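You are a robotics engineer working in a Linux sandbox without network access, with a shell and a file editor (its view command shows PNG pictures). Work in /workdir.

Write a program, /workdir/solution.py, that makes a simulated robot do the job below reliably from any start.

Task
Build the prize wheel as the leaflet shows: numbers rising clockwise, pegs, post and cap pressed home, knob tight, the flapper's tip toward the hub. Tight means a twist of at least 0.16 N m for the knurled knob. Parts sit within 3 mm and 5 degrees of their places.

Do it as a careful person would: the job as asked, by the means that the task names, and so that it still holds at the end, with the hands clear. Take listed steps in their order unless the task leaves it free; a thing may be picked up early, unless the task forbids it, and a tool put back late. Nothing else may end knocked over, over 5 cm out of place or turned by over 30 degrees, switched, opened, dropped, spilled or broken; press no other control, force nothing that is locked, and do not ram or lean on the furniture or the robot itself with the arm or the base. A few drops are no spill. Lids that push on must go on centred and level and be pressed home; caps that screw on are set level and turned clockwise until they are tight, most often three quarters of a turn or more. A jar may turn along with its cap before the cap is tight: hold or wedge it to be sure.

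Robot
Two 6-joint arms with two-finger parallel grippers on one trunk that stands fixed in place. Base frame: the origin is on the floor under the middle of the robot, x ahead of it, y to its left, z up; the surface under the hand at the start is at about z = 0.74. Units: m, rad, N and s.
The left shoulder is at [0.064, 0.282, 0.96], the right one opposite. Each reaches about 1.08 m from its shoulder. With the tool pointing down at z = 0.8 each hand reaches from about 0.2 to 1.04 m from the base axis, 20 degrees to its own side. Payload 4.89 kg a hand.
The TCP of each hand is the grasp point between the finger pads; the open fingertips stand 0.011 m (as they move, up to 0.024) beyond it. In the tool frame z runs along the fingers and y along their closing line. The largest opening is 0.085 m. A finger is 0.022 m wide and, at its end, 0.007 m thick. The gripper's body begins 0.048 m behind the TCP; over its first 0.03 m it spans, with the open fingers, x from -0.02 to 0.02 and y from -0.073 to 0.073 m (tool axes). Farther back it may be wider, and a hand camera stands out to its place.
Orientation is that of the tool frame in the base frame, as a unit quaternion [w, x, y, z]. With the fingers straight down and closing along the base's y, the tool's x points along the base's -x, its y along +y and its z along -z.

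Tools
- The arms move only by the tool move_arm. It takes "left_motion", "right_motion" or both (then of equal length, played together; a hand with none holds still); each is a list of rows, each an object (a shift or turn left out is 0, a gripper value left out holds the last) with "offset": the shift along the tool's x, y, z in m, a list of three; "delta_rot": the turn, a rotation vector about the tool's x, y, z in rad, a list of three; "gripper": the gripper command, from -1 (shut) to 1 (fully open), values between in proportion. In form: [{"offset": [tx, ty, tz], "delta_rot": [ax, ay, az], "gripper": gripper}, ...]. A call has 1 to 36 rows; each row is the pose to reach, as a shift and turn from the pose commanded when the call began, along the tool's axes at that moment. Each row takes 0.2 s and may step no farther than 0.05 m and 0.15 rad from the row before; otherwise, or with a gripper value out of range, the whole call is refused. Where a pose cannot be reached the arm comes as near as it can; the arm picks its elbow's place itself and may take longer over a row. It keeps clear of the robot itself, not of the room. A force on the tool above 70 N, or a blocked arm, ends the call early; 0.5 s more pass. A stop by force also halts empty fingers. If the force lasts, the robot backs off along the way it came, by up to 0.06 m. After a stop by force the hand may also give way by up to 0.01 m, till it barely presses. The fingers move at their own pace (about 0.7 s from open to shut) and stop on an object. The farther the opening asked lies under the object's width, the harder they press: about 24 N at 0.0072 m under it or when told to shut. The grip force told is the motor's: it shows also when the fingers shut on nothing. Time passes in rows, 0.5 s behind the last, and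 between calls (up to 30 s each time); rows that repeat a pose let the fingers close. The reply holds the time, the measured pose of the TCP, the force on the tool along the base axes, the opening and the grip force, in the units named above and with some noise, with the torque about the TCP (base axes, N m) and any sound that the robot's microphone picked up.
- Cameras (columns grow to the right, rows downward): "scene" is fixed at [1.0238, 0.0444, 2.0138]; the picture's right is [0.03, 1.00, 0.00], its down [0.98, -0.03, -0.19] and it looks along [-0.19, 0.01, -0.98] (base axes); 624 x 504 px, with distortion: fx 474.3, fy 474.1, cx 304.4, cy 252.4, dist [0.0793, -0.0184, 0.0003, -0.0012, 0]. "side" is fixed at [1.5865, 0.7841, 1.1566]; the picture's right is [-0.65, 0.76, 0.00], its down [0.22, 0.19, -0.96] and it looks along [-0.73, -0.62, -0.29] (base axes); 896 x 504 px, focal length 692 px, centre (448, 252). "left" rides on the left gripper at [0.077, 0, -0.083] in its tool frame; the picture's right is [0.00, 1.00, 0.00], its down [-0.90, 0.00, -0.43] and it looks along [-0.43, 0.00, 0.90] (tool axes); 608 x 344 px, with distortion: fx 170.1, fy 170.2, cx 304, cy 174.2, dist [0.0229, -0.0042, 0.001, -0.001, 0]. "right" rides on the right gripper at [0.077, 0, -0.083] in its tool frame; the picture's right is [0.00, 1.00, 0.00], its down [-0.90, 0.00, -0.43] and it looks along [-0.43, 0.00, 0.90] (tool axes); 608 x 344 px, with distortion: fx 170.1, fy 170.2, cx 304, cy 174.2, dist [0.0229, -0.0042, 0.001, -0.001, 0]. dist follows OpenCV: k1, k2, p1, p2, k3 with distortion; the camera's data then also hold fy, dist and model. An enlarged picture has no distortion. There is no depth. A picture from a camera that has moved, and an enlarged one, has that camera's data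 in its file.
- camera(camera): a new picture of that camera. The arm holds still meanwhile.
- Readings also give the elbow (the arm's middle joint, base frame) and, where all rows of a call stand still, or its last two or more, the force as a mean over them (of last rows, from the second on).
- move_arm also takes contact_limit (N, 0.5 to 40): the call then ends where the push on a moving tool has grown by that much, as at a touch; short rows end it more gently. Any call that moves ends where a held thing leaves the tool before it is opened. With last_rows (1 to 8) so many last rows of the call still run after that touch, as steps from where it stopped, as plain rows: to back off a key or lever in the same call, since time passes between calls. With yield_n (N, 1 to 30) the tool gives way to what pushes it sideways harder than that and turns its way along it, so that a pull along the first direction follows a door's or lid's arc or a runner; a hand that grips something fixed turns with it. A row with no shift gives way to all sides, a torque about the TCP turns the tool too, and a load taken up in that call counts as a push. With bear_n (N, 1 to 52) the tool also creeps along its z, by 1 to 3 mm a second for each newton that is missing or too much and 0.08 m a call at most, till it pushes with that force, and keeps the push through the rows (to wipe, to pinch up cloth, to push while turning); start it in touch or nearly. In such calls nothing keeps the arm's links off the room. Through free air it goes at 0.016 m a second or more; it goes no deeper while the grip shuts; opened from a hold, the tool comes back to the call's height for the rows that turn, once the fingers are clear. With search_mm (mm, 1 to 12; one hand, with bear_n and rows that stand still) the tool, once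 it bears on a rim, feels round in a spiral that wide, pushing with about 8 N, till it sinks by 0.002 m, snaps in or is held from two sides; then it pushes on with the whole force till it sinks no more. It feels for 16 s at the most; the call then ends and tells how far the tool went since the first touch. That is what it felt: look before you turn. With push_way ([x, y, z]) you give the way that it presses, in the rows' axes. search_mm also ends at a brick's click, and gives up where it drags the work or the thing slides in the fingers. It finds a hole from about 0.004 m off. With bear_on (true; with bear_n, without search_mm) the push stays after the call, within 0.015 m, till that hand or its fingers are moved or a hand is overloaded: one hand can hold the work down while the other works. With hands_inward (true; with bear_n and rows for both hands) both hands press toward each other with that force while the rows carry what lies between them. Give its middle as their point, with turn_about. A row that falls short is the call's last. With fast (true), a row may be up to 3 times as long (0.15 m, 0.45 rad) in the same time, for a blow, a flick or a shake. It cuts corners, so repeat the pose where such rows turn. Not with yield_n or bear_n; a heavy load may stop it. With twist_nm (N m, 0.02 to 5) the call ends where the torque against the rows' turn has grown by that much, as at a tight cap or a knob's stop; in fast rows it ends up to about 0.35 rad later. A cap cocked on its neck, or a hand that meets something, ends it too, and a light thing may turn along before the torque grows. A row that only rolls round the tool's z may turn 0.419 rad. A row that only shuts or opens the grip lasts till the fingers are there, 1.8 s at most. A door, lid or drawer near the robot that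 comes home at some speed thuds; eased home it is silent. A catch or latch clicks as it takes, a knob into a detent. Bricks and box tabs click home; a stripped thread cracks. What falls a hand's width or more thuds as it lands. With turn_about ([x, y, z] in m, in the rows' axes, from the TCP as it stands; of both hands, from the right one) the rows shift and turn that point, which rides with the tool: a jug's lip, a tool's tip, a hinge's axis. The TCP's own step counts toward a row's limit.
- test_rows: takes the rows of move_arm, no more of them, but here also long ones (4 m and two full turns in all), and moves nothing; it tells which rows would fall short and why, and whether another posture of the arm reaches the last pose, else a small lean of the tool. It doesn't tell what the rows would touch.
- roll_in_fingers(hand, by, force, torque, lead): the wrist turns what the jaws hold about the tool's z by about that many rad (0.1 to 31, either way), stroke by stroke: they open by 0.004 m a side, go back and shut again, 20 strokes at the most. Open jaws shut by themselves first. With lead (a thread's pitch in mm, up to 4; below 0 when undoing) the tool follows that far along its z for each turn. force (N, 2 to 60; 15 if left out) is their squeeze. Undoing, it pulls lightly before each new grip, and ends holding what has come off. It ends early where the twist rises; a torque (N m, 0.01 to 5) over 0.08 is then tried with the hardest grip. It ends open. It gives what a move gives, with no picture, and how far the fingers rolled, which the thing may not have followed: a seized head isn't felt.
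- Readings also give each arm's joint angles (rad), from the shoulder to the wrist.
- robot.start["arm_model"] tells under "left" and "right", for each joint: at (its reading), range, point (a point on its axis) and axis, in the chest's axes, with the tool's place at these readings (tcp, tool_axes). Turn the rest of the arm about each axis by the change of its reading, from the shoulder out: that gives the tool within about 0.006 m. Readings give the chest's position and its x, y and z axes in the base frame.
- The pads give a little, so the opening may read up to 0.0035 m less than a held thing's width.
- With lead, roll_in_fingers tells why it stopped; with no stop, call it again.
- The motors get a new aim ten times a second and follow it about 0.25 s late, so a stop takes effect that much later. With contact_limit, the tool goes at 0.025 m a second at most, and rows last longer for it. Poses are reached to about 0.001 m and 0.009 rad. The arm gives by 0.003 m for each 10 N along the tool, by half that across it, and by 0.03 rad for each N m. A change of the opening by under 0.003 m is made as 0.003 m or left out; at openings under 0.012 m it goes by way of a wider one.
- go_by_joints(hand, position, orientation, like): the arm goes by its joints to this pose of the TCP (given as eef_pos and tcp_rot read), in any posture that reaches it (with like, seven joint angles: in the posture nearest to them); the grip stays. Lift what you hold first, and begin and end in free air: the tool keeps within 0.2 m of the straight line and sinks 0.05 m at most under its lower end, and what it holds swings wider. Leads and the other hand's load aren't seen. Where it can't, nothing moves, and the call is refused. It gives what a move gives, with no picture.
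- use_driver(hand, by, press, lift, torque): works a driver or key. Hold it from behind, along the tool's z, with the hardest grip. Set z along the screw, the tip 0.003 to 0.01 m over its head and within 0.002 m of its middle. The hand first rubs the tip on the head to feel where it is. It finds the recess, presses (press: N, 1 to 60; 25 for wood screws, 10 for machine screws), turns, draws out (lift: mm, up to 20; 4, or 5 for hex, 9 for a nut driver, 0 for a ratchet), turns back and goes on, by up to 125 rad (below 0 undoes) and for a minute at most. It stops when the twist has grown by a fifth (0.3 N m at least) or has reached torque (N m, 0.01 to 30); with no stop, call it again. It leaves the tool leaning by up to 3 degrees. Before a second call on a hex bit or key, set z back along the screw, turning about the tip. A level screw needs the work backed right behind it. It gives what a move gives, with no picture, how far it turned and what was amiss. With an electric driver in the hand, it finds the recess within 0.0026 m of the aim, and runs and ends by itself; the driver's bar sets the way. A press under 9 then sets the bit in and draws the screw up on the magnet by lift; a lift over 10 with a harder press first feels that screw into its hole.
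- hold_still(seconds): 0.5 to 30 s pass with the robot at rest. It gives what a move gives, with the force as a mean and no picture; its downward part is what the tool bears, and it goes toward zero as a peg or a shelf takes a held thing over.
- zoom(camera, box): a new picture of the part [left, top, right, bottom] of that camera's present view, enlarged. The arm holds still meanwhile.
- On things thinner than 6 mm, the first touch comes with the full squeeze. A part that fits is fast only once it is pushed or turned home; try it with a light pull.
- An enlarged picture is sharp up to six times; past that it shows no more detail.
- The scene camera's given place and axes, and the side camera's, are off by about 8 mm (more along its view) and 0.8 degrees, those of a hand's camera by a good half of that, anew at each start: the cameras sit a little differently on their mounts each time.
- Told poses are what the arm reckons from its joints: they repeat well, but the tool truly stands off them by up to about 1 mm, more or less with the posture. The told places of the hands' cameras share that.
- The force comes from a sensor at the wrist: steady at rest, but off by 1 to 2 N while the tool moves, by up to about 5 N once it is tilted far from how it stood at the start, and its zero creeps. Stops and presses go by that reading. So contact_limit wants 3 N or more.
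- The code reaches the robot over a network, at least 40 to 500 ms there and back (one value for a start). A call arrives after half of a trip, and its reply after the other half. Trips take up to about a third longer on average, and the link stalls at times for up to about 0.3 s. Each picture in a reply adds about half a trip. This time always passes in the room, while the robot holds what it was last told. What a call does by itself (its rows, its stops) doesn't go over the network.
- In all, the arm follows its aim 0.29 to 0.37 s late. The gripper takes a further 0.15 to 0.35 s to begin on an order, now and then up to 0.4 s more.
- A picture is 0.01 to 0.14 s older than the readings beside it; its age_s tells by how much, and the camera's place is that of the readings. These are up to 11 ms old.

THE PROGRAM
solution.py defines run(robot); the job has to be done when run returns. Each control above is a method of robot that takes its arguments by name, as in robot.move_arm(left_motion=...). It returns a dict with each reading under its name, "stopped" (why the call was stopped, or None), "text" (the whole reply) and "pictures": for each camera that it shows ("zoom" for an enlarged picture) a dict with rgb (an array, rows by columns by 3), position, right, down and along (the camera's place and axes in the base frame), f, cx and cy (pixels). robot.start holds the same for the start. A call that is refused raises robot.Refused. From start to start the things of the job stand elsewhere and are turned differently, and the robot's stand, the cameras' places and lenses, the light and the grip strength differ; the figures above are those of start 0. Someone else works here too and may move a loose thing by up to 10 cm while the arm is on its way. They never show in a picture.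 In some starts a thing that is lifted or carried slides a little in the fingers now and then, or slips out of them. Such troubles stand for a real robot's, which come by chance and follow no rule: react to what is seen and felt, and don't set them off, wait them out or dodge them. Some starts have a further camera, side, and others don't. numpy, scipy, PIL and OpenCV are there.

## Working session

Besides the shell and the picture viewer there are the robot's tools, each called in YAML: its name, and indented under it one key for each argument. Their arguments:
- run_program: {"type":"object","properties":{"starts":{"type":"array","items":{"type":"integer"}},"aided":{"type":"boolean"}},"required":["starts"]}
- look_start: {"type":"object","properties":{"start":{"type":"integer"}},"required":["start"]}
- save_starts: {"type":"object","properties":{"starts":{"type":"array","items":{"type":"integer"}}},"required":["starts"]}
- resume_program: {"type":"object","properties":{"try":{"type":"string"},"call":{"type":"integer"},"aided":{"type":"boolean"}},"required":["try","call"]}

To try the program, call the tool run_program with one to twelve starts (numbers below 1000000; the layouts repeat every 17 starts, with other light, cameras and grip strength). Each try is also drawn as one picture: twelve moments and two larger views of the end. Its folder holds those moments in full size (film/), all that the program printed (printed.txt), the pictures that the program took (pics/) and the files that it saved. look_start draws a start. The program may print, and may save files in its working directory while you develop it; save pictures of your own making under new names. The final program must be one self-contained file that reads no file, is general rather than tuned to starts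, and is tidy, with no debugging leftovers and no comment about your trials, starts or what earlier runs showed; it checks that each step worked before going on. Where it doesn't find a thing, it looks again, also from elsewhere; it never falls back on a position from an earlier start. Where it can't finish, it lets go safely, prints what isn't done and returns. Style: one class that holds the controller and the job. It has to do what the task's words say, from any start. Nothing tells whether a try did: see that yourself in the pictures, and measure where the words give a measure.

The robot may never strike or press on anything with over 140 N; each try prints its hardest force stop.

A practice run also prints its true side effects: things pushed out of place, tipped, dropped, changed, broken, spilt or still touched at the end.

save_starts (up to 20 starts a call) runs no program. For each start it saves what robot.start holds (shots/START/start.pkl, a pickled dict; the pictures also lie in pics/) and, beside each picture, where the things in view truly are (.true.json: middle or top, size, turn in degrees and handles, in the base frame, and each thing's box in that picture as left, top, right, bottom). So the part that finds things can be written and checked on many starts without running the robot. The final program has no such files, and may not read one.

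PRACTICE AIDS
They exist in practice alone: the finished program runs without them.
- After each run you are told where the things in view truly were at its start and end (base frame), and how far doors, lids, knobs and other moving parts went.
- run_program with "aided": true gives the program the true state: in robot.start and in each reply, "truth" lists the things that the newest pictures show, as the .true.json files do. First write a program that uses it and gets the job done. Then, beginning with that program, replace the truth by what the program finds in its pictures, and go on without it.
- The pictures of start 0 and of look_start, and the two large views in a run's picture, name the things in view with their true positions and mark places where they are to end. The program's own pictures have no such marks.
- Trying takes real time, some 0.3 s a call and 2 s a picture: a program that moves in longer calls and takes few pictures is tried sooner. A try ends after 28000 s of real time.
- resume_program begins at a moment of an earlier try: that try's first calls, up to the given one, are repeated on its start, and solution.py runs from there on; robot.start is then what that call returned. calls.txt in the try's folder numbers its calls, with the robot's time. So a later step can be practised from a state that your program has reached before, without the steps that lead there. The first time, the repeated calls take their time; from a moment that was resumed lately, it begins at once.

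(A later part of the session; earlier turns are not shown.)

```bash
cd /workdir && cat src/c_link.py src/d_arm.py src/e_fit.py
```

```text
class Trouble(Exception):
    """A step did not work out."""


class WheelBuilder:
    """The controller and the job."""

    def __init__(self, robot):
        self.robot = robot
        self.reading = dict(robot.start)
        self.lens = {camera: self.view_of(robot.start["pictures"][camera]) for camera in ("scene", *HANDS)}
        self.mount = {hand: inverse(self.tool(hand)) @ self.lens[hand].told for hand in HANDS}
        self.trim = dict.fromkeys(self.lens, np.eye(4))  # from each camera's told pose to its true one
        self.unloaded = dict.fromkeys(HANDS, np.zeros(3))  # the force that each hand reads in free air
        self.things = {}
        self.held = None
        self.home = set()  # the parts that are pressed or screwed home
        self.focus = None  # the part that is being fitted or pressed
        self.table = None
        self.ghosts = []  # places where a close look did not bear the scene camera out
        self.doubt = 0  # setbacks since the last progress; they make the planner try other ways
        self.chance = np.random.default_rng(0)

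    def set_thing(self, name, T, seat=None):
        """Records where a thing is. A seat is its pose on the thing that carries it."""
        skirt = SKIRT if name == "wheel" and seat is not None else []
        sort = min([KINDS[name], *FALLEN.get(name, ())], key=lambda sort: abs(sort.rest[2, 2] - T[2, 2]))
        self.things[name] = Record(T=T, seat=seat, sort=sort, solids=placed(sort.body.solids + skirt, T))
        for other, thing in self.things.items():
            if thing.seat is not None and SEATS[other][0] == name:
                self.set_thing(other, T @ thing.seat, thing.seat)

    def move_thing(self, name, T):
        seat = self.things[name].seat
        self.set_thing(name, T, seat if seat is None else inverse(self.things[SEATS[name][0]].T) @ T)

    def forget(self, name):
        self.things.pop(name, None)
        self.home.discard(name)

    def fitted(self, name):
        return name in self.things and self.things[name].seat is not None

    def sorts(self, name):
        """The ways in which a loose part may rest. It may have fallen over if its step has had a setback."""
        return [KINDS[name], *(FALLEN.get(name, ()) if self.doubt and name in self.due() else ())]

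    # ------------------------------------------------------------ moving

    def call(self, control, **arguments):
        try:
            reply = getattr(self.robot, control)(**arguments)
        except self.robot.Refused as refusal:
            raise Trouble(f"{control} was refused: {refusal}")
        self.reading.update(reply)
        if "snap" in str(reply.get("heard")):
            self.home.add(self.focus)
        if self.held:
            name, hand = self.held.name, self.held.hand
            self.set_thing(name, self.tool(hand) @ self.held.grip)
            if "left the tool" in str(reply.get("stopped")) or self.width(hand) < self.held.width - 5 * MM:
                self.note("DROP", name, self.things[name].T)
                self.held = None
                self.forget(name)
                raise Trouble(f"the {name} slipped out of the fingers")
        return reply

    def tool(self, hand):
        return pose(self.reading[hand + "_eef_pos"], Rotation.from_quat(np.roll(self.reading[hand + "_tcp_rot"], -1)).as_matrix())

    def width(self, hand):
        return self.reading[hand + "_width"]

    def force(self, hand):
        return self.reading[hand + "_force"] - self.unloaded[hand]

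    def rows(self, hand, tools, width=None):
        local = inverse(self.tool(hand)) @ np.array(tools)
        grip = {} if width is None else dict(gripper=float(np.clip(2 * width / OPEN - 1, -1, 1)))
        return [dict(offset=T[:3, 3].tolist(), delta_rot=w.tolist(), **grip) for T, w in zip(local, rotvec(local))]

    def move(self, hand, tools, width=None, **options):
        """Plays one row for each pose. Returns whether a touch ended it, as was asked."""
        stopped = self.call("move_arm", **{hand + "_motion": self.rows(hand, tools, width)}, **options)["stopped"]
        if stopped and "as was asked" not in stopped and "search_mm" not in options:
            raise Trouble(f"the {hand} hand was {stopped}")
        return bool(stopped)

    def follow(self, hand, way, width=None, pace=1.0, **options):
        """Moves the tool along a list of close poses. Returns whether a touch ended it."""
        way = np.array(way)
        steps = np.maximum(norm(np.diff(way[:, :3, 3], axis=0)) / ROW_SHIFT,
                           norm(rotvec(way[1:] @ np.linalg.inv(way[:-1]))) / ROW_TURN) / pace
        done = np.r_[0, np.cumsum(steps + 1e-9)]
        marks = np.interp(np.linspace(0, done[-1], int(done[-1]) + 2)[1:], done, np.arange(len(way)))
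        tools = [nudged(way[k], twist_between(way[k], way[k + 1]) * (mark - k))
                 for mark, k in zip(marks, np.minimum(np.int32(marks), len(way) - 2))]
        while tools:
            near = norm(rotvec(inverse(self.tool(hand)) @ np.array(tools[:35]))) < 2.0
            count = np.r_[near, False].argmin()
            batch, tools = tools[:count], tools[count:]
            if self.move(hand, batch + batch[-1:], width, **options):
                return True
            if norm(self.tool(hand)[:3, 3] - batch[-1][:3, 3]) > 8 * MM and not options:
                raise Trouble(f"the {hand} hand fell short")
        return False

    def slide(self, hand, goal, width=None, **options):
        """Moves the tool in a straight line. Returns whether a touch ended it."""
        return self.follow(hand, self.line(self.tool(hand), goal), width, **options)

    def go(self, hand, way, width=None, pace=1.0):
        """Moves the tool through free air, along a way or straight to a pose."""
        self.follow(hand, way if way.ndim == 3 else self.line(self.tool(hand), way), width, pace)
        self.unloaded[hand] = np.array(self.reading[hand + "_force"])

    def grip(self, hand, width):
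        self.move(hand, [self.tool(hand)], width)

    def relax(self, hand):
        """Takes back the push of the arm, which gives like a spring."""
        for _ in range(3):
            if norm(self.force(hand)) > 3:
                self.move(hand, [shift(*self.force(hand) * GIVE) @ self.tool(hand)] * 2)

    def travel(self, hand, goal, width=None):
        """Parks the other hand and brings this one to a pose, over or around all things."""
        other = HANDS[hand == "left"]
        if norm(twist_between(self.tool(other), PARKED[other])) > 0.03:
            self.go(other, self.route(other, PARKED[other], self.width(other)))
        off = twist_between(self.tool(hand), goal)
        if norm(off[:3]) > 2 * MM or norm(off[3:]) > 0.02 or (width is not None and abs(width - self.width(hand)) > 4 * MM):
            self.go(hand, self.route(hand, goal, max(self.width(hand), width or 0)), width)

    def park(self):
        self.travel("left", PARKED["left"])

    def rise(self):
        """Lifts both hands from where they start and parks them, clear of the view and of all things."""
        motions = {}
        for hand in HANDS:
            start, end = self.tool(hand), PARKED[hand]
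            top = pose((*start[:2, 3], end[2, 3]), start[:3, :3])
            tools = [nudged(a, twist_between(a, b) * k / count) for a, b, count in ((start, top, 4), (top, end, 12))
                     for k in range(1, count + 1)]
            motions[hand + "_motion"] = self.rows(hand, tools + [end])
        self.call("move_arm", **motions)

    # ------------------------------------------------------------ the arms and the room around them

    @staticmethod
    def joints_for(hand, tools):
        """Pan, lift, elbow, pitch, bend and roll that give the tool these poses, elbow up."""
        x, z, place = (tools[..., :3, k] * MIRROR[hand] for k in (0, 2, 3))
        wrist = place - HAND_LENGTH * z - SHOULDER
        pan = np.arctan2(wrist[..., 1], wrist[..., 0]) - np.arcsin(WRIST_ASIDE / np.maximum(norm(wrist[..., :2]), WRIST_ASIDE))
        out = np.stack([np.cos(pan), np.sin(pan), 0 * pan], -1)
        bend = np.arccos(np.clip((z * np.cross(UP, out)).sum(-1), -1, 1))
        pitch = np.arctan2(-(z * out).sum(-1), -z[..., 2])
        back = np.sin(pitch)[..., None] * UP - np.cos(pitch)[..., None] * out
        far, high = ((wrist + WRIST_LINK * back) * out).sum(-1), wrist[..., 2] + WRIST_LINK * back[..., 2]
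        elbow = np.arccos(np.clip((far ** 2 + high ** 2 - UPPER_ARM ** 2 - FOREARM ** 2) / (2 * UPPER_ARM * FOREARM), -1, 1))
        lift = np.arctan2(far, high) - np.arctan2(FOREARM * np.sin(elbow), UPPER_ARM + FOREARM * np.cos(elbow))
        roll = np.arctan2((z * np.cross(back, x)).sum(-1), (back * x).sum(-1))
        return np.stack([pan, lift, elbow, pitch, bend, roll], -1)

    @staticmethod
    def arm_at(hand, joints):
        """The tool's poses at rows of joints, and the centres of the spheres that fill the arm."""
        (s1, s2, _, s4, s5, s6), (c1, c2, _, c4, c5, c6) = np.sin(joints).T[..., None], np.cos(joints).T[..., None]
        slope = joints[:, 1:3].sum(1)[:, None]
        out, aside = np.c_[c1, s1, 0 * c1], np.c_[-s1, c1, 0 * c1]
        upper, fore = UPPER_ARM * (s2 * out + c2 * UP), FOREARM * (np.sin(slope) * out + np.cos(slope) * UP)
        link = c4 * out - s4 * UP
        z = c5 * aside - s5 * (s4 * out + c4 * UP)
        x = -c6 * link - s6 * np.cross(z, link)
        limbs = np.stack([upper, fore, aside, WRIST_LINK * link], 1)
        place = SHOULDER + upper + fore + WRIST_ASIDE * aside + WRIST_LINK * link + HAND_LENGTH * z
        x, z, place = (v * MIRROR[hand] for v in (x, z, place))
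        tools = np.tile(np.eye(4), (len(joints), 1, 1))
        tools[:, :3] = np.stack([x, np.cross(z, x), z, place], -1)
        return tools, (SHOULDER + ARM_SPHERES[:, :4] @ limbs) * MIRROR[hand]

    def in_range(self, joints):
        return ((joints > JOINT_LIMITS[0]) & (joints < JOINT_LIMITS[1])).all(-1)

    def solids(self, without=()):
        return [s for name, thing in self.things.items() if name not in without for s in thing.solids]

    def room(self, hand, tools, spheres, solids, most=12 * MM):
        """The free room around each sphere of the hand and the arm, at each pose of the tool."""
        centres = np.concatenate([spheres[:, :3] @ tools[:, :3, :3].transpose(0, 2, 1) + tools[:, None, :3, 3],
                                  self.arm_at(hand, self.joints_for(hand, tools))[1]], 1)
        radii = np.r_[spheres[:, 3], ARM_SPHERES[:, 4]]
        room = gaps(solids + BODY[hand], centres.reshape(-1, 3), np.tile(radii, len(tools)), most).reshape(centres.shape[:2])
        over_table = centres[..., 2] - radii - TABLE - np.where(radii > 40 * MM, 15 * MM, 0)
        return np.where((over_table < 0) | (radii > 20 * MM), np.minimum(room, over_table), room)

    def effort(self, hand, tools, width, solids):
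        """How awkward it is to bring the tool straight down to each pose; infinite where it can't be done."""
        joints, above = self.joints_for(hand, tools), self.joints_for(hand, shift(z=HOVER) @ tools)
        able = self.in_range(joints) & self.in_range(above) & (np.abs(joints - above)[:, 5] < 1)
        cost = np.full(len(tools), np.inf)
        if able.any():
            spheres = hand_spheres(width)
            wanted = np.r_[np.maximum(2 * MM + 0.08 * norm(spheres[:, :3]), 5 * MM), [26 * MM] * len(ARM_SPHERES)]
            room = self.room(hand, tools[able], spheres, solids, 26 * MM)
            tight = np.maximum(1 - room / wanted, 0) ** 3
            _, _, elbow, _, bend, roll = joints[able].T
            posture = 0.02 * roll ** 2 + 0.3 * (bend - np.pi / 2) ** 2 + 2 * np.maximum(elbow - 2.2, 0) \
                + 2 * np.maximum(0.55 - np.minimum(elbow, above[able, 2]), 0)
            blocked = (room < np.where(wanted > 20 * MM, -9 * MM, 0.8 * MM)).any(1)
            cost[able] = np.where(blocked, np.inf, posture + 0.1 * tight.sum(1) + 1.5 * tight[:, wanted > 8 * MM].max(1)
                                  + GRAZE_COST * (room.min(1) < 0.8 * MM))
        return cost + 0.4 * self.doubt * self.chance.random(len(cost))

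    def possible(self, hand, tool, width, solids):
        """Whether a pose that differs a little from the planned one will still do."""
        return self.in_range(self.joints_for(hand, tool)) and self.room(hand, tool[None], hand_spheres(width), solids).min() > -4 * MM

    @staticmethod
    def line(start, goal):
        twist = twist_between(start, goal)
        count = int(max(norm(twist[:3]) / (5 * MM), norm(twist[3:]) / 0.03)) + 1
        return np.array([nudged(start, twist * k / count) for k in range(count + 1)])

    def column(self, hand, tool, height):
        """The joints that raise the tool to a height: straight up, but inward where the arm is too short."""
        joints = self.joints_for(hand, self.line(tool, shift(z=max(height - tool[2, 3], 0)) @ tool))
        joints[:, 1:3] += np.maximum(min(0.3, joints[0, 2]) - joints[:, 2:3], 0) * (-0.48, 1)
        return joints

    def load_spheres(self):
        """Spheres, in the tool's frame, around the part that is held."""
        edges = KINDS[self.held.name].body.edges[:, :3]
        points = carry(self.held.grip, edges[::len(edges) // 100 + 1])
        return np.c_[points, np.full(len(points), 1 * MM)]

    def route(self, hand, goal, width):
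        """The lowest free way to the goal: up, over by the joints, and down."""
        start, spheres, solids = self.tool(hand), hand_spheres(width), self.solids()
        if self.held and self.held.hand == hand:
            spheres, solids = np.vstack([spheres, self.load_spheres()]), self.solids([self.held.name])
        ways = []
        for height in TABLE + np.array([0.0, 0.1, 0.13, 0.16, 0.2, 0.25, 0.31, 0.38, 0.45]):
            up, down = self.column(hand, start, height), self.column(hand, goal, height)[::-1]
            count = int(np.abs(down[0] - up[-1]) @ (1, 0.7, 0.5, 0.4, 0.3, 0.15) / 0.012) + 2
            way = self.arm_at(hand, np.vstack([up, np.linspace(up[-1], down[0], count), down]))[0]
            room = self.room(hand, way, spheres, solids + GROUND, WAY_ROOM).min(1)
            gone = np.r_[0, np.cumsum(norm(np.diff(way[:, :3, 3], axis=0)))]
            wanted = np.minimum(np.minimum(room[0] + 0.1 * gone, room[-1] + 0.1 * (gone[-1] - gone)), WAY_ROOM)
            ways.append(((room - wanted).min(), room.min() - min(room[0], room[-1], 3 * MM), way))
            if ways[-1][0] > -2 * MM:
                return way
        _, spare, way = max(ways, key=lambda entry: entry[1] + 0.1 * entry[0])
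        if spare < -2 * MM:
            raise Trouble(f"the {hand} hand has no free way")
        return way

    # ------------------------------------------------------------ fitting shapes to pictures

    @staticmethod
    def view_of(picture):
        """A picture as a pinhole view with smooth, nearly linear colours."""
        rgb, f = np.asarray(picture["rgb"], np.uint8), float(picture["f"])
        if picture.get("dist") is not None:
            K = np.array([[f, 0, picture["cx"]], [0, picture.get("fy", f), picture["cy"]], [0, 0, 1]])
            rgb = cv2.undistort(rgb, K, np.asarray(picture["dist"], float), None, K * [[1], [f / K[1, 1]], [1]])
        rgb = cv2.GaussianBlur(((rgb.astype(np.float32) + DARK) / 255) ** GAMMA, (0, 0), 0.8)
        axes = Rotation.from_matrix(np.array([picture["right"], picture["down"], picture["along"]]).T)
        told = pose(picture["position"], axes.as_matrix())
        centre = np.array([picture["cx"], picture["cy"] * f / picture.get("fy", f)]) + PIXEL_SHIFT
        return Record(rgb=rgb, told=told, pose=told, f=f, centre=centre, size=np.array(rgb.shape[1::-1]),
                      arms=[], screens=[])

    @staticmethod
    def project(view, points):
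        local = (points - view.pose[:3, 3]) @ view.pose[:3, :3]
        return view.centre + view.f * local[..., :2] / np.maximum(local[..., 2:], 1e-3)

    @staticmethod
    def sample(image, pixels):
        flat = np.asarray(pixels, np.float32).reshape(-1, 2)
        square = np.resize(flat, (len(flat) // 512 + 1, 512, 2))
        values = cv2.remap(image, square, None, cv2.INTER_LINEAR, borderMode=cv2.BORDER_REPLICATE)
        return values.reshape(-1, *image.shape[2:])[:len(flat)].reshape(*pixels.shape[:-1], *image.shape[2:])

    def seen_edges(self, view, body, T):
        """The shape's edge points that the view should show, their pixels and edge normals."""
        eye = view.pose[:3, 3]
        points, tangents = outline_of(body, carry(inverse(T), eye))
        points, tangents = carry(T, points), tangents @ T[:3, :3].T
        pixels = self.project(view, points)
        keep = (pixels > 4).all(1) & (pixels < view.size - 5).all(1)
        keep[keep] = ~hidden(view.screens, points[keep], eye)
        keep[keep] = ~hidden(view.arms, eye + 1.4 * (points[keep] - eye), eye)  # also before the fingers' own edges
        points, pixels = points[keep], pixels[keep]
        along = unit(self.project(view, points + tangents[keep] * 1e-4) - pixels)
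        return points, pixels, along[:, ::-1] * (1, -1)

    def edge_rows(self, view, body, T, reach):
        """How a twist of the shape moves its edges, how far the picture's lie off them, and their weights."""
        points, pixels, normals = self.seen_edges(view, body, T)
        if len(points) < 12:
            return np.zeros((0, 6)), np.zeros(0), np.zeros(0)
        steps = np.arange(-reach - 2, reach + 3)
        line = pixels[:, None] + normals[:, None] * steps[:, None]
        along = normals[:, None, ::-1] * (1, -1)
        profile = sum(self.sample(view.rgb, line + along * k) for k in (-1.5, 0, 1.5))
        profile = profile / profile.mean(1, keepdims=True) @ COLOUR_PLANES.T / GAMMA
        slope = norm(profile[:, 2:] - profile[:, :-2]) / 2
        before, middle, after = slope[:, :-2], slope[:, 1:-1], slope[:, 2:]
        peak = (middle >= before) & (middle > after) & (middle > EDGE_FLOOR)
        merit = peak * np.sqrt(middle) * np.exp(-0.5 * (steps[2:-2] / (0.7 * reach)) ** 2)
        index = np.arange(len(points)), merit.argmax(1)
        a, b, c = before[index], middle[index], after[index]
        miss = steps[2:-2][index[1]] + 0.5 * (a - c) / np.minimum(a - 2 * b + c, -1e-9)
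        weight = peak[index] * b / (b + 2 * EDGE_FLOOR)
        local = (points - view.pose[:3, 3]) @ view.pose[:3, :3]
        pull = np.c_[normals, -(normals * local[:, :2]).sum(1) / local[:, 2]] * view.f / local[:, 2:]
        pull = pull @ view.pose[:3, :3].T
        return np.c_[pull, np.cross(points - T[:3, 3], pull)], np.where(peak[index], miss, 0), weight

    @staticmethod
    def robust_step(rows, miss, weight, amounts, reach):
        """The change of the amounts, each likely within one, that best explains the misses."""
        step = np.zeros(len(amounts))
        for _ in range(4):
            w = weight / (1 + ((miss - rows @ step) / (0.4 * reach)) ** 2)
            step = np.linalg.solve(rows.T @ (rows * w[:, None]) + np.eye(len(step)), rows.T @ (w * miss) - amounts)
        return step

    def refine(self, views, body, T, freedom, reaches=(6, 4, 3, 2, 2)):
        """Fits the shape's pose to the edges. The rows of freedom are the likely twists.

        Returns the pose and how well the pictures bear it out, from 0 to 1."""
        amounts, start, support = np.zeros(len(freedom)), T, 0.0
        for reach in reaches:
            rows, miss, weight = map(np.concatenate, zip(*[self.edge_rows(v, body, T, reach) for v in views]))
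            if not len(rows):
                return start, 0.0
            rows = rows @ freedom.T
            step = self.robust_step(rows, miss, weight * min(1, 60 * len(views) / len(rows)), amounts, reach)
            amounts += step
            T = nudged(start, amounts @ freedom)
            support = float(np.mean(np.minimum(1.5 * weight, 1) * (np.abs(miss - rows @ step) < 1.5)))
        return T, support

    def sweep(self, view, body, T, twists, blur):
        """A few of T's twisted copies: those whose outlines lie on the strongest edges, the best first."""
        points, _, normals = self.seen_edges(view, body, T)
        if len(points) < 12:
            return [T]
        pick = slice(None, None, len(points) // 120 + 1)
        arms, normals = points[pick] - T[:3, 3], normals[pick]
        turns = Rotation.from_rotvec(twists[:, 3:]).as_matrix()
        pixels = self.project(view, arms @ turns.transpose(0, 2, 1) + (T[:3, 3] + twists[:, :3])[:, None])
        smooth = np.log(cv2.GaussianBlur(view.rgb, (0, 0), blur)) @ COLOUR_PLANES.T / GAMMA
        jump = norm(self.sample(smooth, pixels + normals * blur) - self.sample(smooth, pixels - normals * blur))
        merit, best = (jump / (jump + 0.15)).mean(1), []
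        while len(best) < 4 and merit.max() > 0:
            best.append(merit.argmax())
            merit[norm(pixels - pixels[best[-1]]).mean(1) < 2.5 * blur] = 0
        return [nudged(T, twists[k]) for k in best] or [T]

    def contrast(self, view, body, T):
        """How sharply the colour changes across the shape's edges, from 0 to 1."""
        _, pixels, normals = self.seen_edges(view, body, T)
        inner, outer = (np.log(self.sample(view.rgb, pixels + side * normals)) for side in (-1.5, 1.5))
        jump = norm((outer - inner) @ COLOUR_PLANES.T) / GAMMA
        return float((jump / (jump + 0.1)).sum() / max(len(jump), 12))

    def match(self, view, body, T, slide, swing=0.0, steps=8):
        """Finds a shape that stands within slide and swing of T, at T's height."""
        scale = view.f / norm(T[:3, 3] - view.pose[:3, 3])
        step = max(slide / steps, 1.5 / scale)
        angles = span(swing, step / norm(body.edges[:, :3]).max())
        twists = grid(span(slide, step), span(slide, step), [0], [0], [0], angles)
        T = self.sweep(view, body, T, twists, max(0.7 * step * scale, 1.2))[0]
        freedom = np.diag([4 * MM, 4 * MM, 0.3 * MM, 0, 0, 0.1 if swing else 0])
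        return self.refine([view], body, T, freedom, (int(1.5 * step * scale) + 1, 4, 3, 2, 2))

    def best_fit(self, view, body, fits):
        """Of some poses with their supports, the one that explains the most of a view."""
        return max(fits, key=lambda fit: fit[1] * len(self.seen_edges(view, body, fit[0])[0]) ** 0.5)
```

```bash
cd /workdir && cat src/f_find.py src/g_plan.py
```

```text
    # ------------------------------------------------------------ finding things on the table

    def chart(self, views):
        """The table from above: each cell's colour against that of the bare table around it."""
        cells = np.c_[grid(*map(np.arange, CHART_SIZE)) * CELL + CHART_CORNER, np.full(np.prod(CHART_SIZE), CHART_LEVEL)]
        total = np.zeros((*CHART_SIZE, 4), np.float32)
        for view in views:
            pixels = self.project(view, cells).reshape(*CHART_SIZE, 2).astype(np.float32)
            weight = np.clip(np.minimum(pixels, view.size - 1 - pixels).min(-1), 0, 99).astype(np.float32)
            weight *= (view.f / norm(cells - view.pose[:3, 3]).reshape(CHART_SIZE) * MM) ** 4
            weight[self.shadow(view.arms, view.pose[:3, 3], 3)] = 0
            total += np.dstack([cv2.remap(view.rgb, pixels, None, cv2.INTER_LINEAR), weight > 0]) * weight[..., None]
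        shown = total[..., 3] > 0
        light = np.log(np.maximum(total[..., :3], 1e-15) / np.maximum(total[..., 3:], 1e-12)) / GAMMA
        smooth = cv2.GaussianBlur(light, (0, 0), 0.8)
        slope = np.hypot(cv2.Sobel(smooth, -1, 1, 0), cv2.Sobel(smooth, -1, 0, 1)).max(-1) / 8
        flat = cv2.morphologyEx(np.uint8(shown & (slope < 0.02)), cv2.MORPH_OPEN, np.ones((5, 5), np.uint8))
        limits = self.table if self.table is not None else self.extent(self.largest(flat))
        top = ((cells[:, :2] >= limits[0]) & (cells[:, :2] < limits[1])).all(1).reshape(CHART_SIZE)
        bare = self.largest(flat & top)
        known = np.dstack([light, np.ones(CHART_SIZE, np.float32)]) * bare[..., None] + (0, 0, 0, 1e-9)
        around = cv2.GaussianBlur(known, (0, 0), 6) + 0.02 * cv2.GaussianBlur(known, (0, 0), 20) \
            + 1e-4 * known.mean((0, 1))
        return Record(tones=(light - around[..., :3] / around[..., 3:]) @ TONE_PLANES.T, free=top & shown,
                      views=views, limits=limits)

    @staticmethod
    def extent(bare):
        """The near and far corners of the table top."""
        limits = [np.flatnonzero(count >= 0.4 * count.max())[[0, -1]] for count in
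                  (np.ptp(np.where(bare, k, k[bare].mean()), axis=1 - a) * (bare.mean(1 - a) > 0.1)
                   for a, k in enumerate(np.indices(CHART_SIZE)[::-1]))]
        return np.array(limits).T * CELL + CHART_CORNER

    @staticmethod
    def largest(mask):
        _, labels, sizes, _ = cv2.connectedComponentsWithStats(np.uint8(mask), connectivity=4)
        return labels == 1 + np.r_[sizes[1:, cv2.CC_STAT_AREA], 0].argmax()

    @staticmethod
    def shadow(solids, eye, border=0):
        """The chart's cells that the solids cover, as seen from the eye."""
        mask = np.zeros(CHART_SIZE, np.uint8)
        for s in solids:
            rays = s.corners - eye
            flat = eye[:2] + rays[:, :2] * (eye[2] - CHART_LEVEL) / np.maximum(-rays[:, 2:], 0.01)
            cells = np.int32(np.round(8 * (flat - CHART_CORNER)[:, ::-1] / CELL))
            cv2.fillConvexPoly(mask, cv2.convexHull(np.ascontiguousarray(cells)), 1, shift=3)
        return cv2.dilate(mask, np.ones((2 * border + 1,) * 2, np.uint8)) > 0

    @staticmethod
    def likeness(tones, colour):
        middle, spread = COLOURS[colour]
        return np.float32(1 / (1 + (((tones - middle) / spread) ** 2).sum(-1) ** 2))

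    def spots(self, chart, sort):
        """The free places whose colours best fill the sort's outline and end there: poses and merits."""
        like = self.likeness(chart.tones, sort.colour) * chart.free
        solids = placed(sort.body.solids, sort.rest)
        half = int(sort.radius / CELL) + 6
        patch = cv2.boxFilter(like, -1, (half, half))
        rows, columns = np.nonzero(patch >= 0.2 * patch.max())
        first = np.maximum([rows.min() - half, columns.min() - half], 0)
        like, taken = (np.float32(a[first[0]:rows.max() + half, first[1]:columns.max() + half]) for a in (like, ~chart.free))
        best, angles = np.zeros_like(like), np.zeros_like(like)
        for spin in spins(sort.turns):
            inside = np.zeros((2 * half + 1,) * 2, np.uint8)
            for s in placed(solids, spin):
                cells = np.int32(np.round(8 * (s.corners[:, 1::-1] / CELL + half)))
                cv2.fillConvexPoly(inside, cv2.convexHull(np.ascontiguousarray(cells)), 1, shift=3)
            border = cv2.dilate(inside, np.ones((7, 7), np.uint8)) - inside
            kernel = np.float32(inside / inside.sum() - 0.7 * border / border.sum())
            merit = cv2.filter2D(like, -1, kernel, borderType=cv2.BORDER_CONSTANT) \
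                - cv2.filter2D(taken, -1, np.float32(0.3 * border / border.sum()))
            angles[merit > best], best = heading(spin), np.maximum(merit, best)
        found = []
        while len(found) < (8 if sort.turns == 1 else 3) and best.max() > 0.12:
            _, merit, _, cell = cv2.minMaxLoc(best)
            place = shift(*(CHART_CORNER + (first + cell[::-1]) * CELL), TABLE)
            found.append((place @ turn(z=angles[cell[::-1]]) @ sort.rest, merit))
            cv2.circle(best, cell, half - 3, 0, -1)
        return found

    def spot_leaflet(self, chart):
        """The leaflet's foot is the straight edge that its bluish paper turns toward the base."""
        paper = np.uint8((chart.tones[..., 1:].sum(-1) < -0.06) & chart.free)
        for change, size in ((cv2.MORPH_OPEN, 2), (cv2.MORPH_CLOSE, 5)):
            paper = cv2.morphologyEx(paper, change, np.ones((size, size), np.uint8))
        outline = cv2.findContours(np.uint8(self.largest(paper)), cv2.RETR_EXTERNAL, cv2.CHAIN_APPROX_NONE)[0]
        points = np.vstack(outline or [np.zeros((1, 1, 2))])[:, 0, ::-1] * CELL + CHART_CORNER
        facing = np.arctan2(*(self.things["base"].T[:2, 3] - points.mean(0))[::-1])
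        lines = []
        for angle in facing + span(40 * DEG, 0.5 * DEG):
            ahead = points @ polar(1, angle)
            lines += [(angle, points[np.abs(ahead - level) < 3 * MM]) for level in ahead.max() - np.arange(40) * CELL]
        angle, foot = max(lines, key=lambda line: len(line[1]))
        middle = np.percentile(foot, (2, 98), axis=0).mean(0)
        return shift(*middle, TABLE) @ turn(z=angle) @ LEAN, len(foot) * CELL / 0.42

    def best_view(self, views, T, radius):
        """The most enlarged view that shows this much around T, else the one that shows the most."""
        def worth(view):
            pixel, scale = self.project(view, T[:3, 3]), view.f / norm(T[:3, 3] - view.pose[:3, 3])
            room = np.minimum(pixel, view.size - pixel).min() / scale
            return min(room, radius), round(np.log(scale), 1), room
        return max(views, key=worth)

    def guesses(self, chart, name, sort):
        """Poses at which the chart may show a thing, with their merits."""
        if name == "leaflet":
            return [self.spot_leaflet(chart)]
        if sort is KINDS["post"] and "rack" in self.things:
            return [(self.things["rack"].T @ shift(end * POST_IN_RACK * MM, 0, 15 * MM), 0.6) for end in (-1, 1)]
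        ends = spins(2 if abs(sort.rest[2, 2]) < 0.5 else 1)  # a lying part may point either way
        return [(T @ inverse(sort.rest) @ end @ sort.rest, merit) for T, merit in self.spots(chart, sort) for end in ends]

    def find(self, chart, name, ghosts, lenience):
        """Looks for a thing in the free part of the chart, but not at the ghosts. Returns its pose, or None."""
        fits = [(1.35 - lenience, None)]
        for sort in self.sorts(name):
            for T, merit in self.guesses(chart, name, sort):
                view = self.best_view(chart.views, T, min(sort.radius, 0.22))
                view.screens = self.solids(without=[name])
                slide = np.clip(0.15 * sort.radius, 3 * MM, 9 * MM)
                T, support = self.match(view, sort.body, T, slide, 0 if sort.turns == 1 else 2.5 / sort.turns)
                support += self.contrast(view, sort.body, T)
                self.note("find", name, merit, support, T)
                small = min(17 * MM / sort.radius, 1)  # shadows pass for small things more easily
                if all(norm(ghost - T[:3, 3]) > 6 * MM for ghost in ghosts):
                    fits.append((support + 0.5 * merit - 0.35 * small, T))
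        return max(fits, key=lambda fit: fit[0])[1]

    def chart_things(self, views, names, ghosts=(), lenience=0.0):
        """Finds the named things, the large ones first, beside all others. Returns the chart."""
        chart = self.chart(views)
        for name in names:
            self.things.pop(name, None)
        for name in [None] + [name for name in KINDS if name in names]:
            T = name and self.find(chart, name, ghosts, lenience)
            if T is not None:
                self.set_thing(name, T)
            for eye in {tuple(view.pose[:3, 3]) for view in views}:
                chart.free &= ~self.shadow(self.solids(), np.array(eye), 1)
        return chart

    # ------------------------------------------------------------ planning

    def seats(self, name):
        """The poses, in the frame of the thing that takes it, in which the part may be fitted."""
        host, seats = SEATS[name]
        if name in SEGMENTS[1:]:
            first = self.things[SEGMENTS[0]].seat
            seats = np.array([turn(z=-60 * DEG * SEGMENTS.index(name)) @ first])
        for peg in PEGS if name in PEGS else ():
            if self.fitted(peg):
                seats = seats[norm(seats[:, :3, 3] - self.things[peg].seat[:3, 3]) > 20 * MM]
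        return host, seats

    def hold_costs(self, name, poses, solids, wanted=True):
        """For each hand, grasp and pose of the part, the effort of holding it there."""
        holds = self.things[name].sort.holds
        costs = np.full((2, len(holds), len(poses)), np.inf)
        for k, hand in enumerate(HANDS):
            for width in {hold.span for hold in holds}:
                chosen = np.flatnonzero(np.broadcast_to(wanted, costs.shape[:2])[k] & [hold.span == width for hold in holds])
                if len(chosen):
                    tools = np.vstack([poses @ holds[g].tool for g in chosen])
                    costs[k, chosen] = self.effort(hand, tools, width + 6 * MM, solids).reshape(len(chosen), -1)
        return costs

    def takes(self, name, T, solids):
        """The alike poses of a part that rests at T, and the effort of taking it by each hand and grasp."""
        sort = self.things[name].sort
        poses = T @ ROUND if sort.turns == 1 else T[None]
        extra = [abs(hold.tilt) / (45 * DEG) * (0.9 if sort.rest[2, 2] > 0.5 else 0.1) + hold.rough for hold in sort.holds]
        return poses, self.hold_costs(name, poses, solids) + np.c_[extra]

    def fit_holds(self, name):
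        """Which grasps will do for fitting a part. A leaning hand has to see the part from its side."""
        holds = self.things[name].sort.holds
        tools, fine = np.array([hold.tool for hold in holds]), np.array([not hold.rough for hold in holds])
        lean = np.arccos(-tools[:, 2, 2].clip(-1, 1))
        return fine & ((lean < 25 * DEG) | ((lean < 66 * DEG) & (tools[:, 2, 0] < 0)))

    def finishes(self, name, wanted):
        """For each hand and grasp the least effort of fitting the part, its seat, and by how much the
        wheel has to be turned first."""
        host, seats = self.seats(name)
        wanted = wanted & self.fit_holds(name)
        start = self.things[host].T
        best = Record(cost=np.full(wanted.shape, np.inf), seat=np.zeros((*wanted.shape, 4, 4)), turn=np.zeros(wanted.shape))
        period = 360 if name in SEGMENTS[1:] or (name in PEGS and len(seats) < len(SEATS[name][1])) else 60
        for angle in wrap(np.arange(0, period if host == "wheel" else 1, 30) * DEG, period * DEG):
            self.move_thing(host, start @ turn(z=angle))
            costs = self.hold_costs(name, self.things[host].T @ seats, self.solids([name]), wanted)
            least = costs.min(2) + (angle != 0) * (TURN_COST + 0.1 * abs(angle))
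            better = least < best.cost
            best.cost[better], best.seat[better], best.turn[better] = least[better], seats[costs.argmin(2)][better], angle
            if best.cost.min() < TURN_COST:
                break
        self.move_thing(host, start)
        return best

    def free_spots(self, name):
        """Places on the table, handy for either arm or both, where the part is in nothing's way."""
        spots = grid(*[np.arange(low + 0.08, high - 0.08, 0.02) for low, high in self.table.T])
        centres = np.c_[spots, np.full(len(spots), TABLE + 8 * MM)]
        solids = self.solids([name]) + placed(BUILT, self.things["base"].T)
        spare = gaps(solids, centres, np.full(len(spots), KINDS[name].radius), 0.06)
        remote = 0.3 * norm(spots - self.things["base"].T[:2, 3])
        awkward = np.array([np.abs(norm(spots - (SHOULDER * MIRROR[hand])[:2]) - 0.58) for hand in HANDS])
        chosen = []
        for demerit in np.repeat([awkward.max(0), *awkward], 4, 0):
            merit = np.where(spare > 15 * MM, 3 * spare - demerit - remote, -np.inf)
            for spot in chosen:
                merit[norm(spots - spot) < 0.07] = -np.inf
            if np.isfinite(merit.max()):
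                chosen.append(spots[merit.argmax()])
        return chosen

    def plan(self, name, aside=False):
        """The part's next move: into its seat, else to a place from where it can get there. None if no
        hand can get at it."""
        sort, solids = self.things[name].sort, self.solids([name])
        poses, take = self.takes(name, self.things[name].T, solids)
        first = take.min(2)

        def move(costs, **rest):
            k, g = np.unravel_index(costs.argmin(), costs.shape)
            return Record(name=name, hand=HANDS[k], hold=sort.holds[g], part=poses[take[k, g].argmin()],
                          cost=costs[k, g], **{key: value[k, g] for key, value in rest.items()})

        best = self.plan_drag(name) if (first > DRAG_COST).all() and len(sort.pulls) else Record(cost=np.inf)
        if np.isfinite(first).any():
            last = np.where([self.fit_holds(name) | (sort.righted is not None)] * 2, 0, np.inf)
            if not aside and sort.righted is None:
                end = self.finishes(name, np.isfinite(first))
                best = min(best, move(first + end.cost, seat=end.seat, turn=end.turn), key=lambda move: move.cost)
                if best.cost < STAGE_COST + first.min() + 0.5:
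                    return best
                last = self.finishes(name, np.ones(first.shape, bool)).cost
            handy = np.isfinite(first) & (first.argsort(1).argsort(1) < 10)
            for spot in self.free_spots(name):
                poses_there = shift(*spot, TABLE) @ spins(12) @ (sort.rest if sort.righted is None else sort.righted)
                there = self.hold_costs(name, poses_there, solids, handy | np.isfinite(last))
                onward = (there + last[..., None]).min((0, 1))
                costs = first[..., None] + there + (onward.min() if sort.turns == 1 else onward) + STAGE_COST
                if costs.min() < best.cost:
                    best = move(costs.min(2), place=poses_there[costs.argmin(2)])
        return best if np.isfinite(best.cost) else None

    def drag_tips(self, name):
        """Poses of the shut hand with its fingertips on a part's top, and how ill each suits a pull."""
        corners = carry(self.things[name].T, KINDS[name].corners)
        face = corners[corners[:, 2] > corners[:, 2].max() - 0.5 * MM]
        middle, height = (face.min(0) + face.max(0)) / 2, face[0, 2] - TABLE
        outward = face[np.unique((face[:, :2] @ polar(1, np.arange(8) * 45 * DEG).T).argmax(0))] - middle
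        offsets = np.vstack([np.zeros(3), 0.8 * outward if KINDS[name].radius > 2 * height else np.zeros((0, 3))])
        tips = [(shift(*middle + offset) @ ROUND @ DOWN @ turn(y=tilt) @ shift(PAD_HALF * np.sign(tilt), 0, -fingertip(0)),
                 np.full(len(ROUND), 40 * norm(offset) + 0.3 * abs(tilt)))
                for offset in offsets for tilt in np.outer((-1, 1), (0, 25, 36, 47, 56)).ravel()[1:] * DEG]
        return map(np.concatenate, zip(*tips))

    def plan_drag(self, name):
        """How a fingertip can pull a part over the table to where a hand can take it, or nearer to that."""
        sort, T, solids = self.things[name].sort, self.things[name].T, self.solids([name])
        tips, demerits = self.drag_tips(name)
        options = [(cost, hand, k) for hand in HANDS for cost, k in
                   sorted(zip(self.effort(hand, tips, 0, solids) + demerits, range(len(tips))))[:6] if np.isfinite(cost)]
        rim = carry(T, sort.body.edges[::len(sort.body.edges) // 40 + 1, :3])
        best = Record(cost=np.inf)
        for length, angle in grid((0.025, 0.045, 0.07, 0.1, 0.14, 0.18), heading(T @ inverse(sort.rest)) + sort.pulls) if options else ():
            steps = np.array([shift(*polar(share * length, angle)) for share in np.linspace(0, 1, 13)[1:]])
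            there = steps[-1] @ T
            swept = np.vstack([carry(step, rim) for step in steps])
            room = gaps(solids, swept, np.zeros(len(swept)), 12 * MM).reshape(len(steps), -1).min(1)
            inside = (there[:2, 3] > self.table[0] + 0.06).all() and (there[:2, 3] < self.table[1] - 0.06).all()
            if not inside or (room < np.minimum(room[0], 6 * MM)).any() or room[0] < 0:
                continue
            far = min(norm(there[:2, 3] - (SHOULDER * MIRROR[hand])[:2]) for hand in HANDS)
            cost = DRAG_COST + 6 * length + self.takes(name, there, solids)[1].min(initial=20 * max(far, 0.8))
            for start, hand, k in options:
                if cost + start < best.cost:
                    total = cost + max(start, self.effort(hand, steps[2::3] @ tips[k], 0, solids).max())
                    if total < best.cost:
                        best = Record(name=name, hand=hand, tool=tips[k], step=steps[-1], cost=total)
        return best

    def in_the_way(self):
        """The loose parts that would be hard to take once the wheel is on the base."""
        wheel = placed(BUILT, self.things["base"].T)
        names, order = [], [name for name in sum(STEPS[2:], []) if name in self.things]
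        for k, name in enumerate(order):
            T = self.things[name].T
            if gaps(wheel, T[None, :3, 3], np.array([KINDS[name].radius]), 1.0)[0] < 0.1 and name != "post":
                others = self.solids(["wheel", *order[:k + 1]])
                before, after = (self.takes(name, T, solids)[1].min(initial=np.inf) for solids in (others, others + wheel))
                if after > min(before + 0.7 + 0.4 * self.doubt, DRAG_COST + GRAZE_COST):
                    names.append(name)
        return names

    def neighbours(self, name):
        """The loose parts next to a part, the nearest first."""
        centre = carry(self.things[name].T, KINDS[name].corners.mean(0))[None]
        apart = {other: gaps(self.things[other].solids, centre, np.array([KINDS[name].radius]), 1.0)[0]
                 for other in SEATS if other in self.things and other != name and not self.fitted(other)}
        return sorted((other for other in apart if apart[other] < 40 * MM), key=apart.get)

    def choose(self, names):
        """The next move toward fitting the easiest of some alike parts."""
        for name in self.in_the_way() if names == ["wheel"] else ():
            move = self.plan(name, aside=True)
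            if move:
                return move
        moves = [move for move in map(self.plan, names) if move]
        if moves:
            return min(moves, key=lambda move: move.cost)
        for other in sum(map(self.neighbours, names), []):
            move = self.plan(other, aside=True)
            if move:
                return move
        raise Trouble(f"no hand can take the {names[0]}")
```

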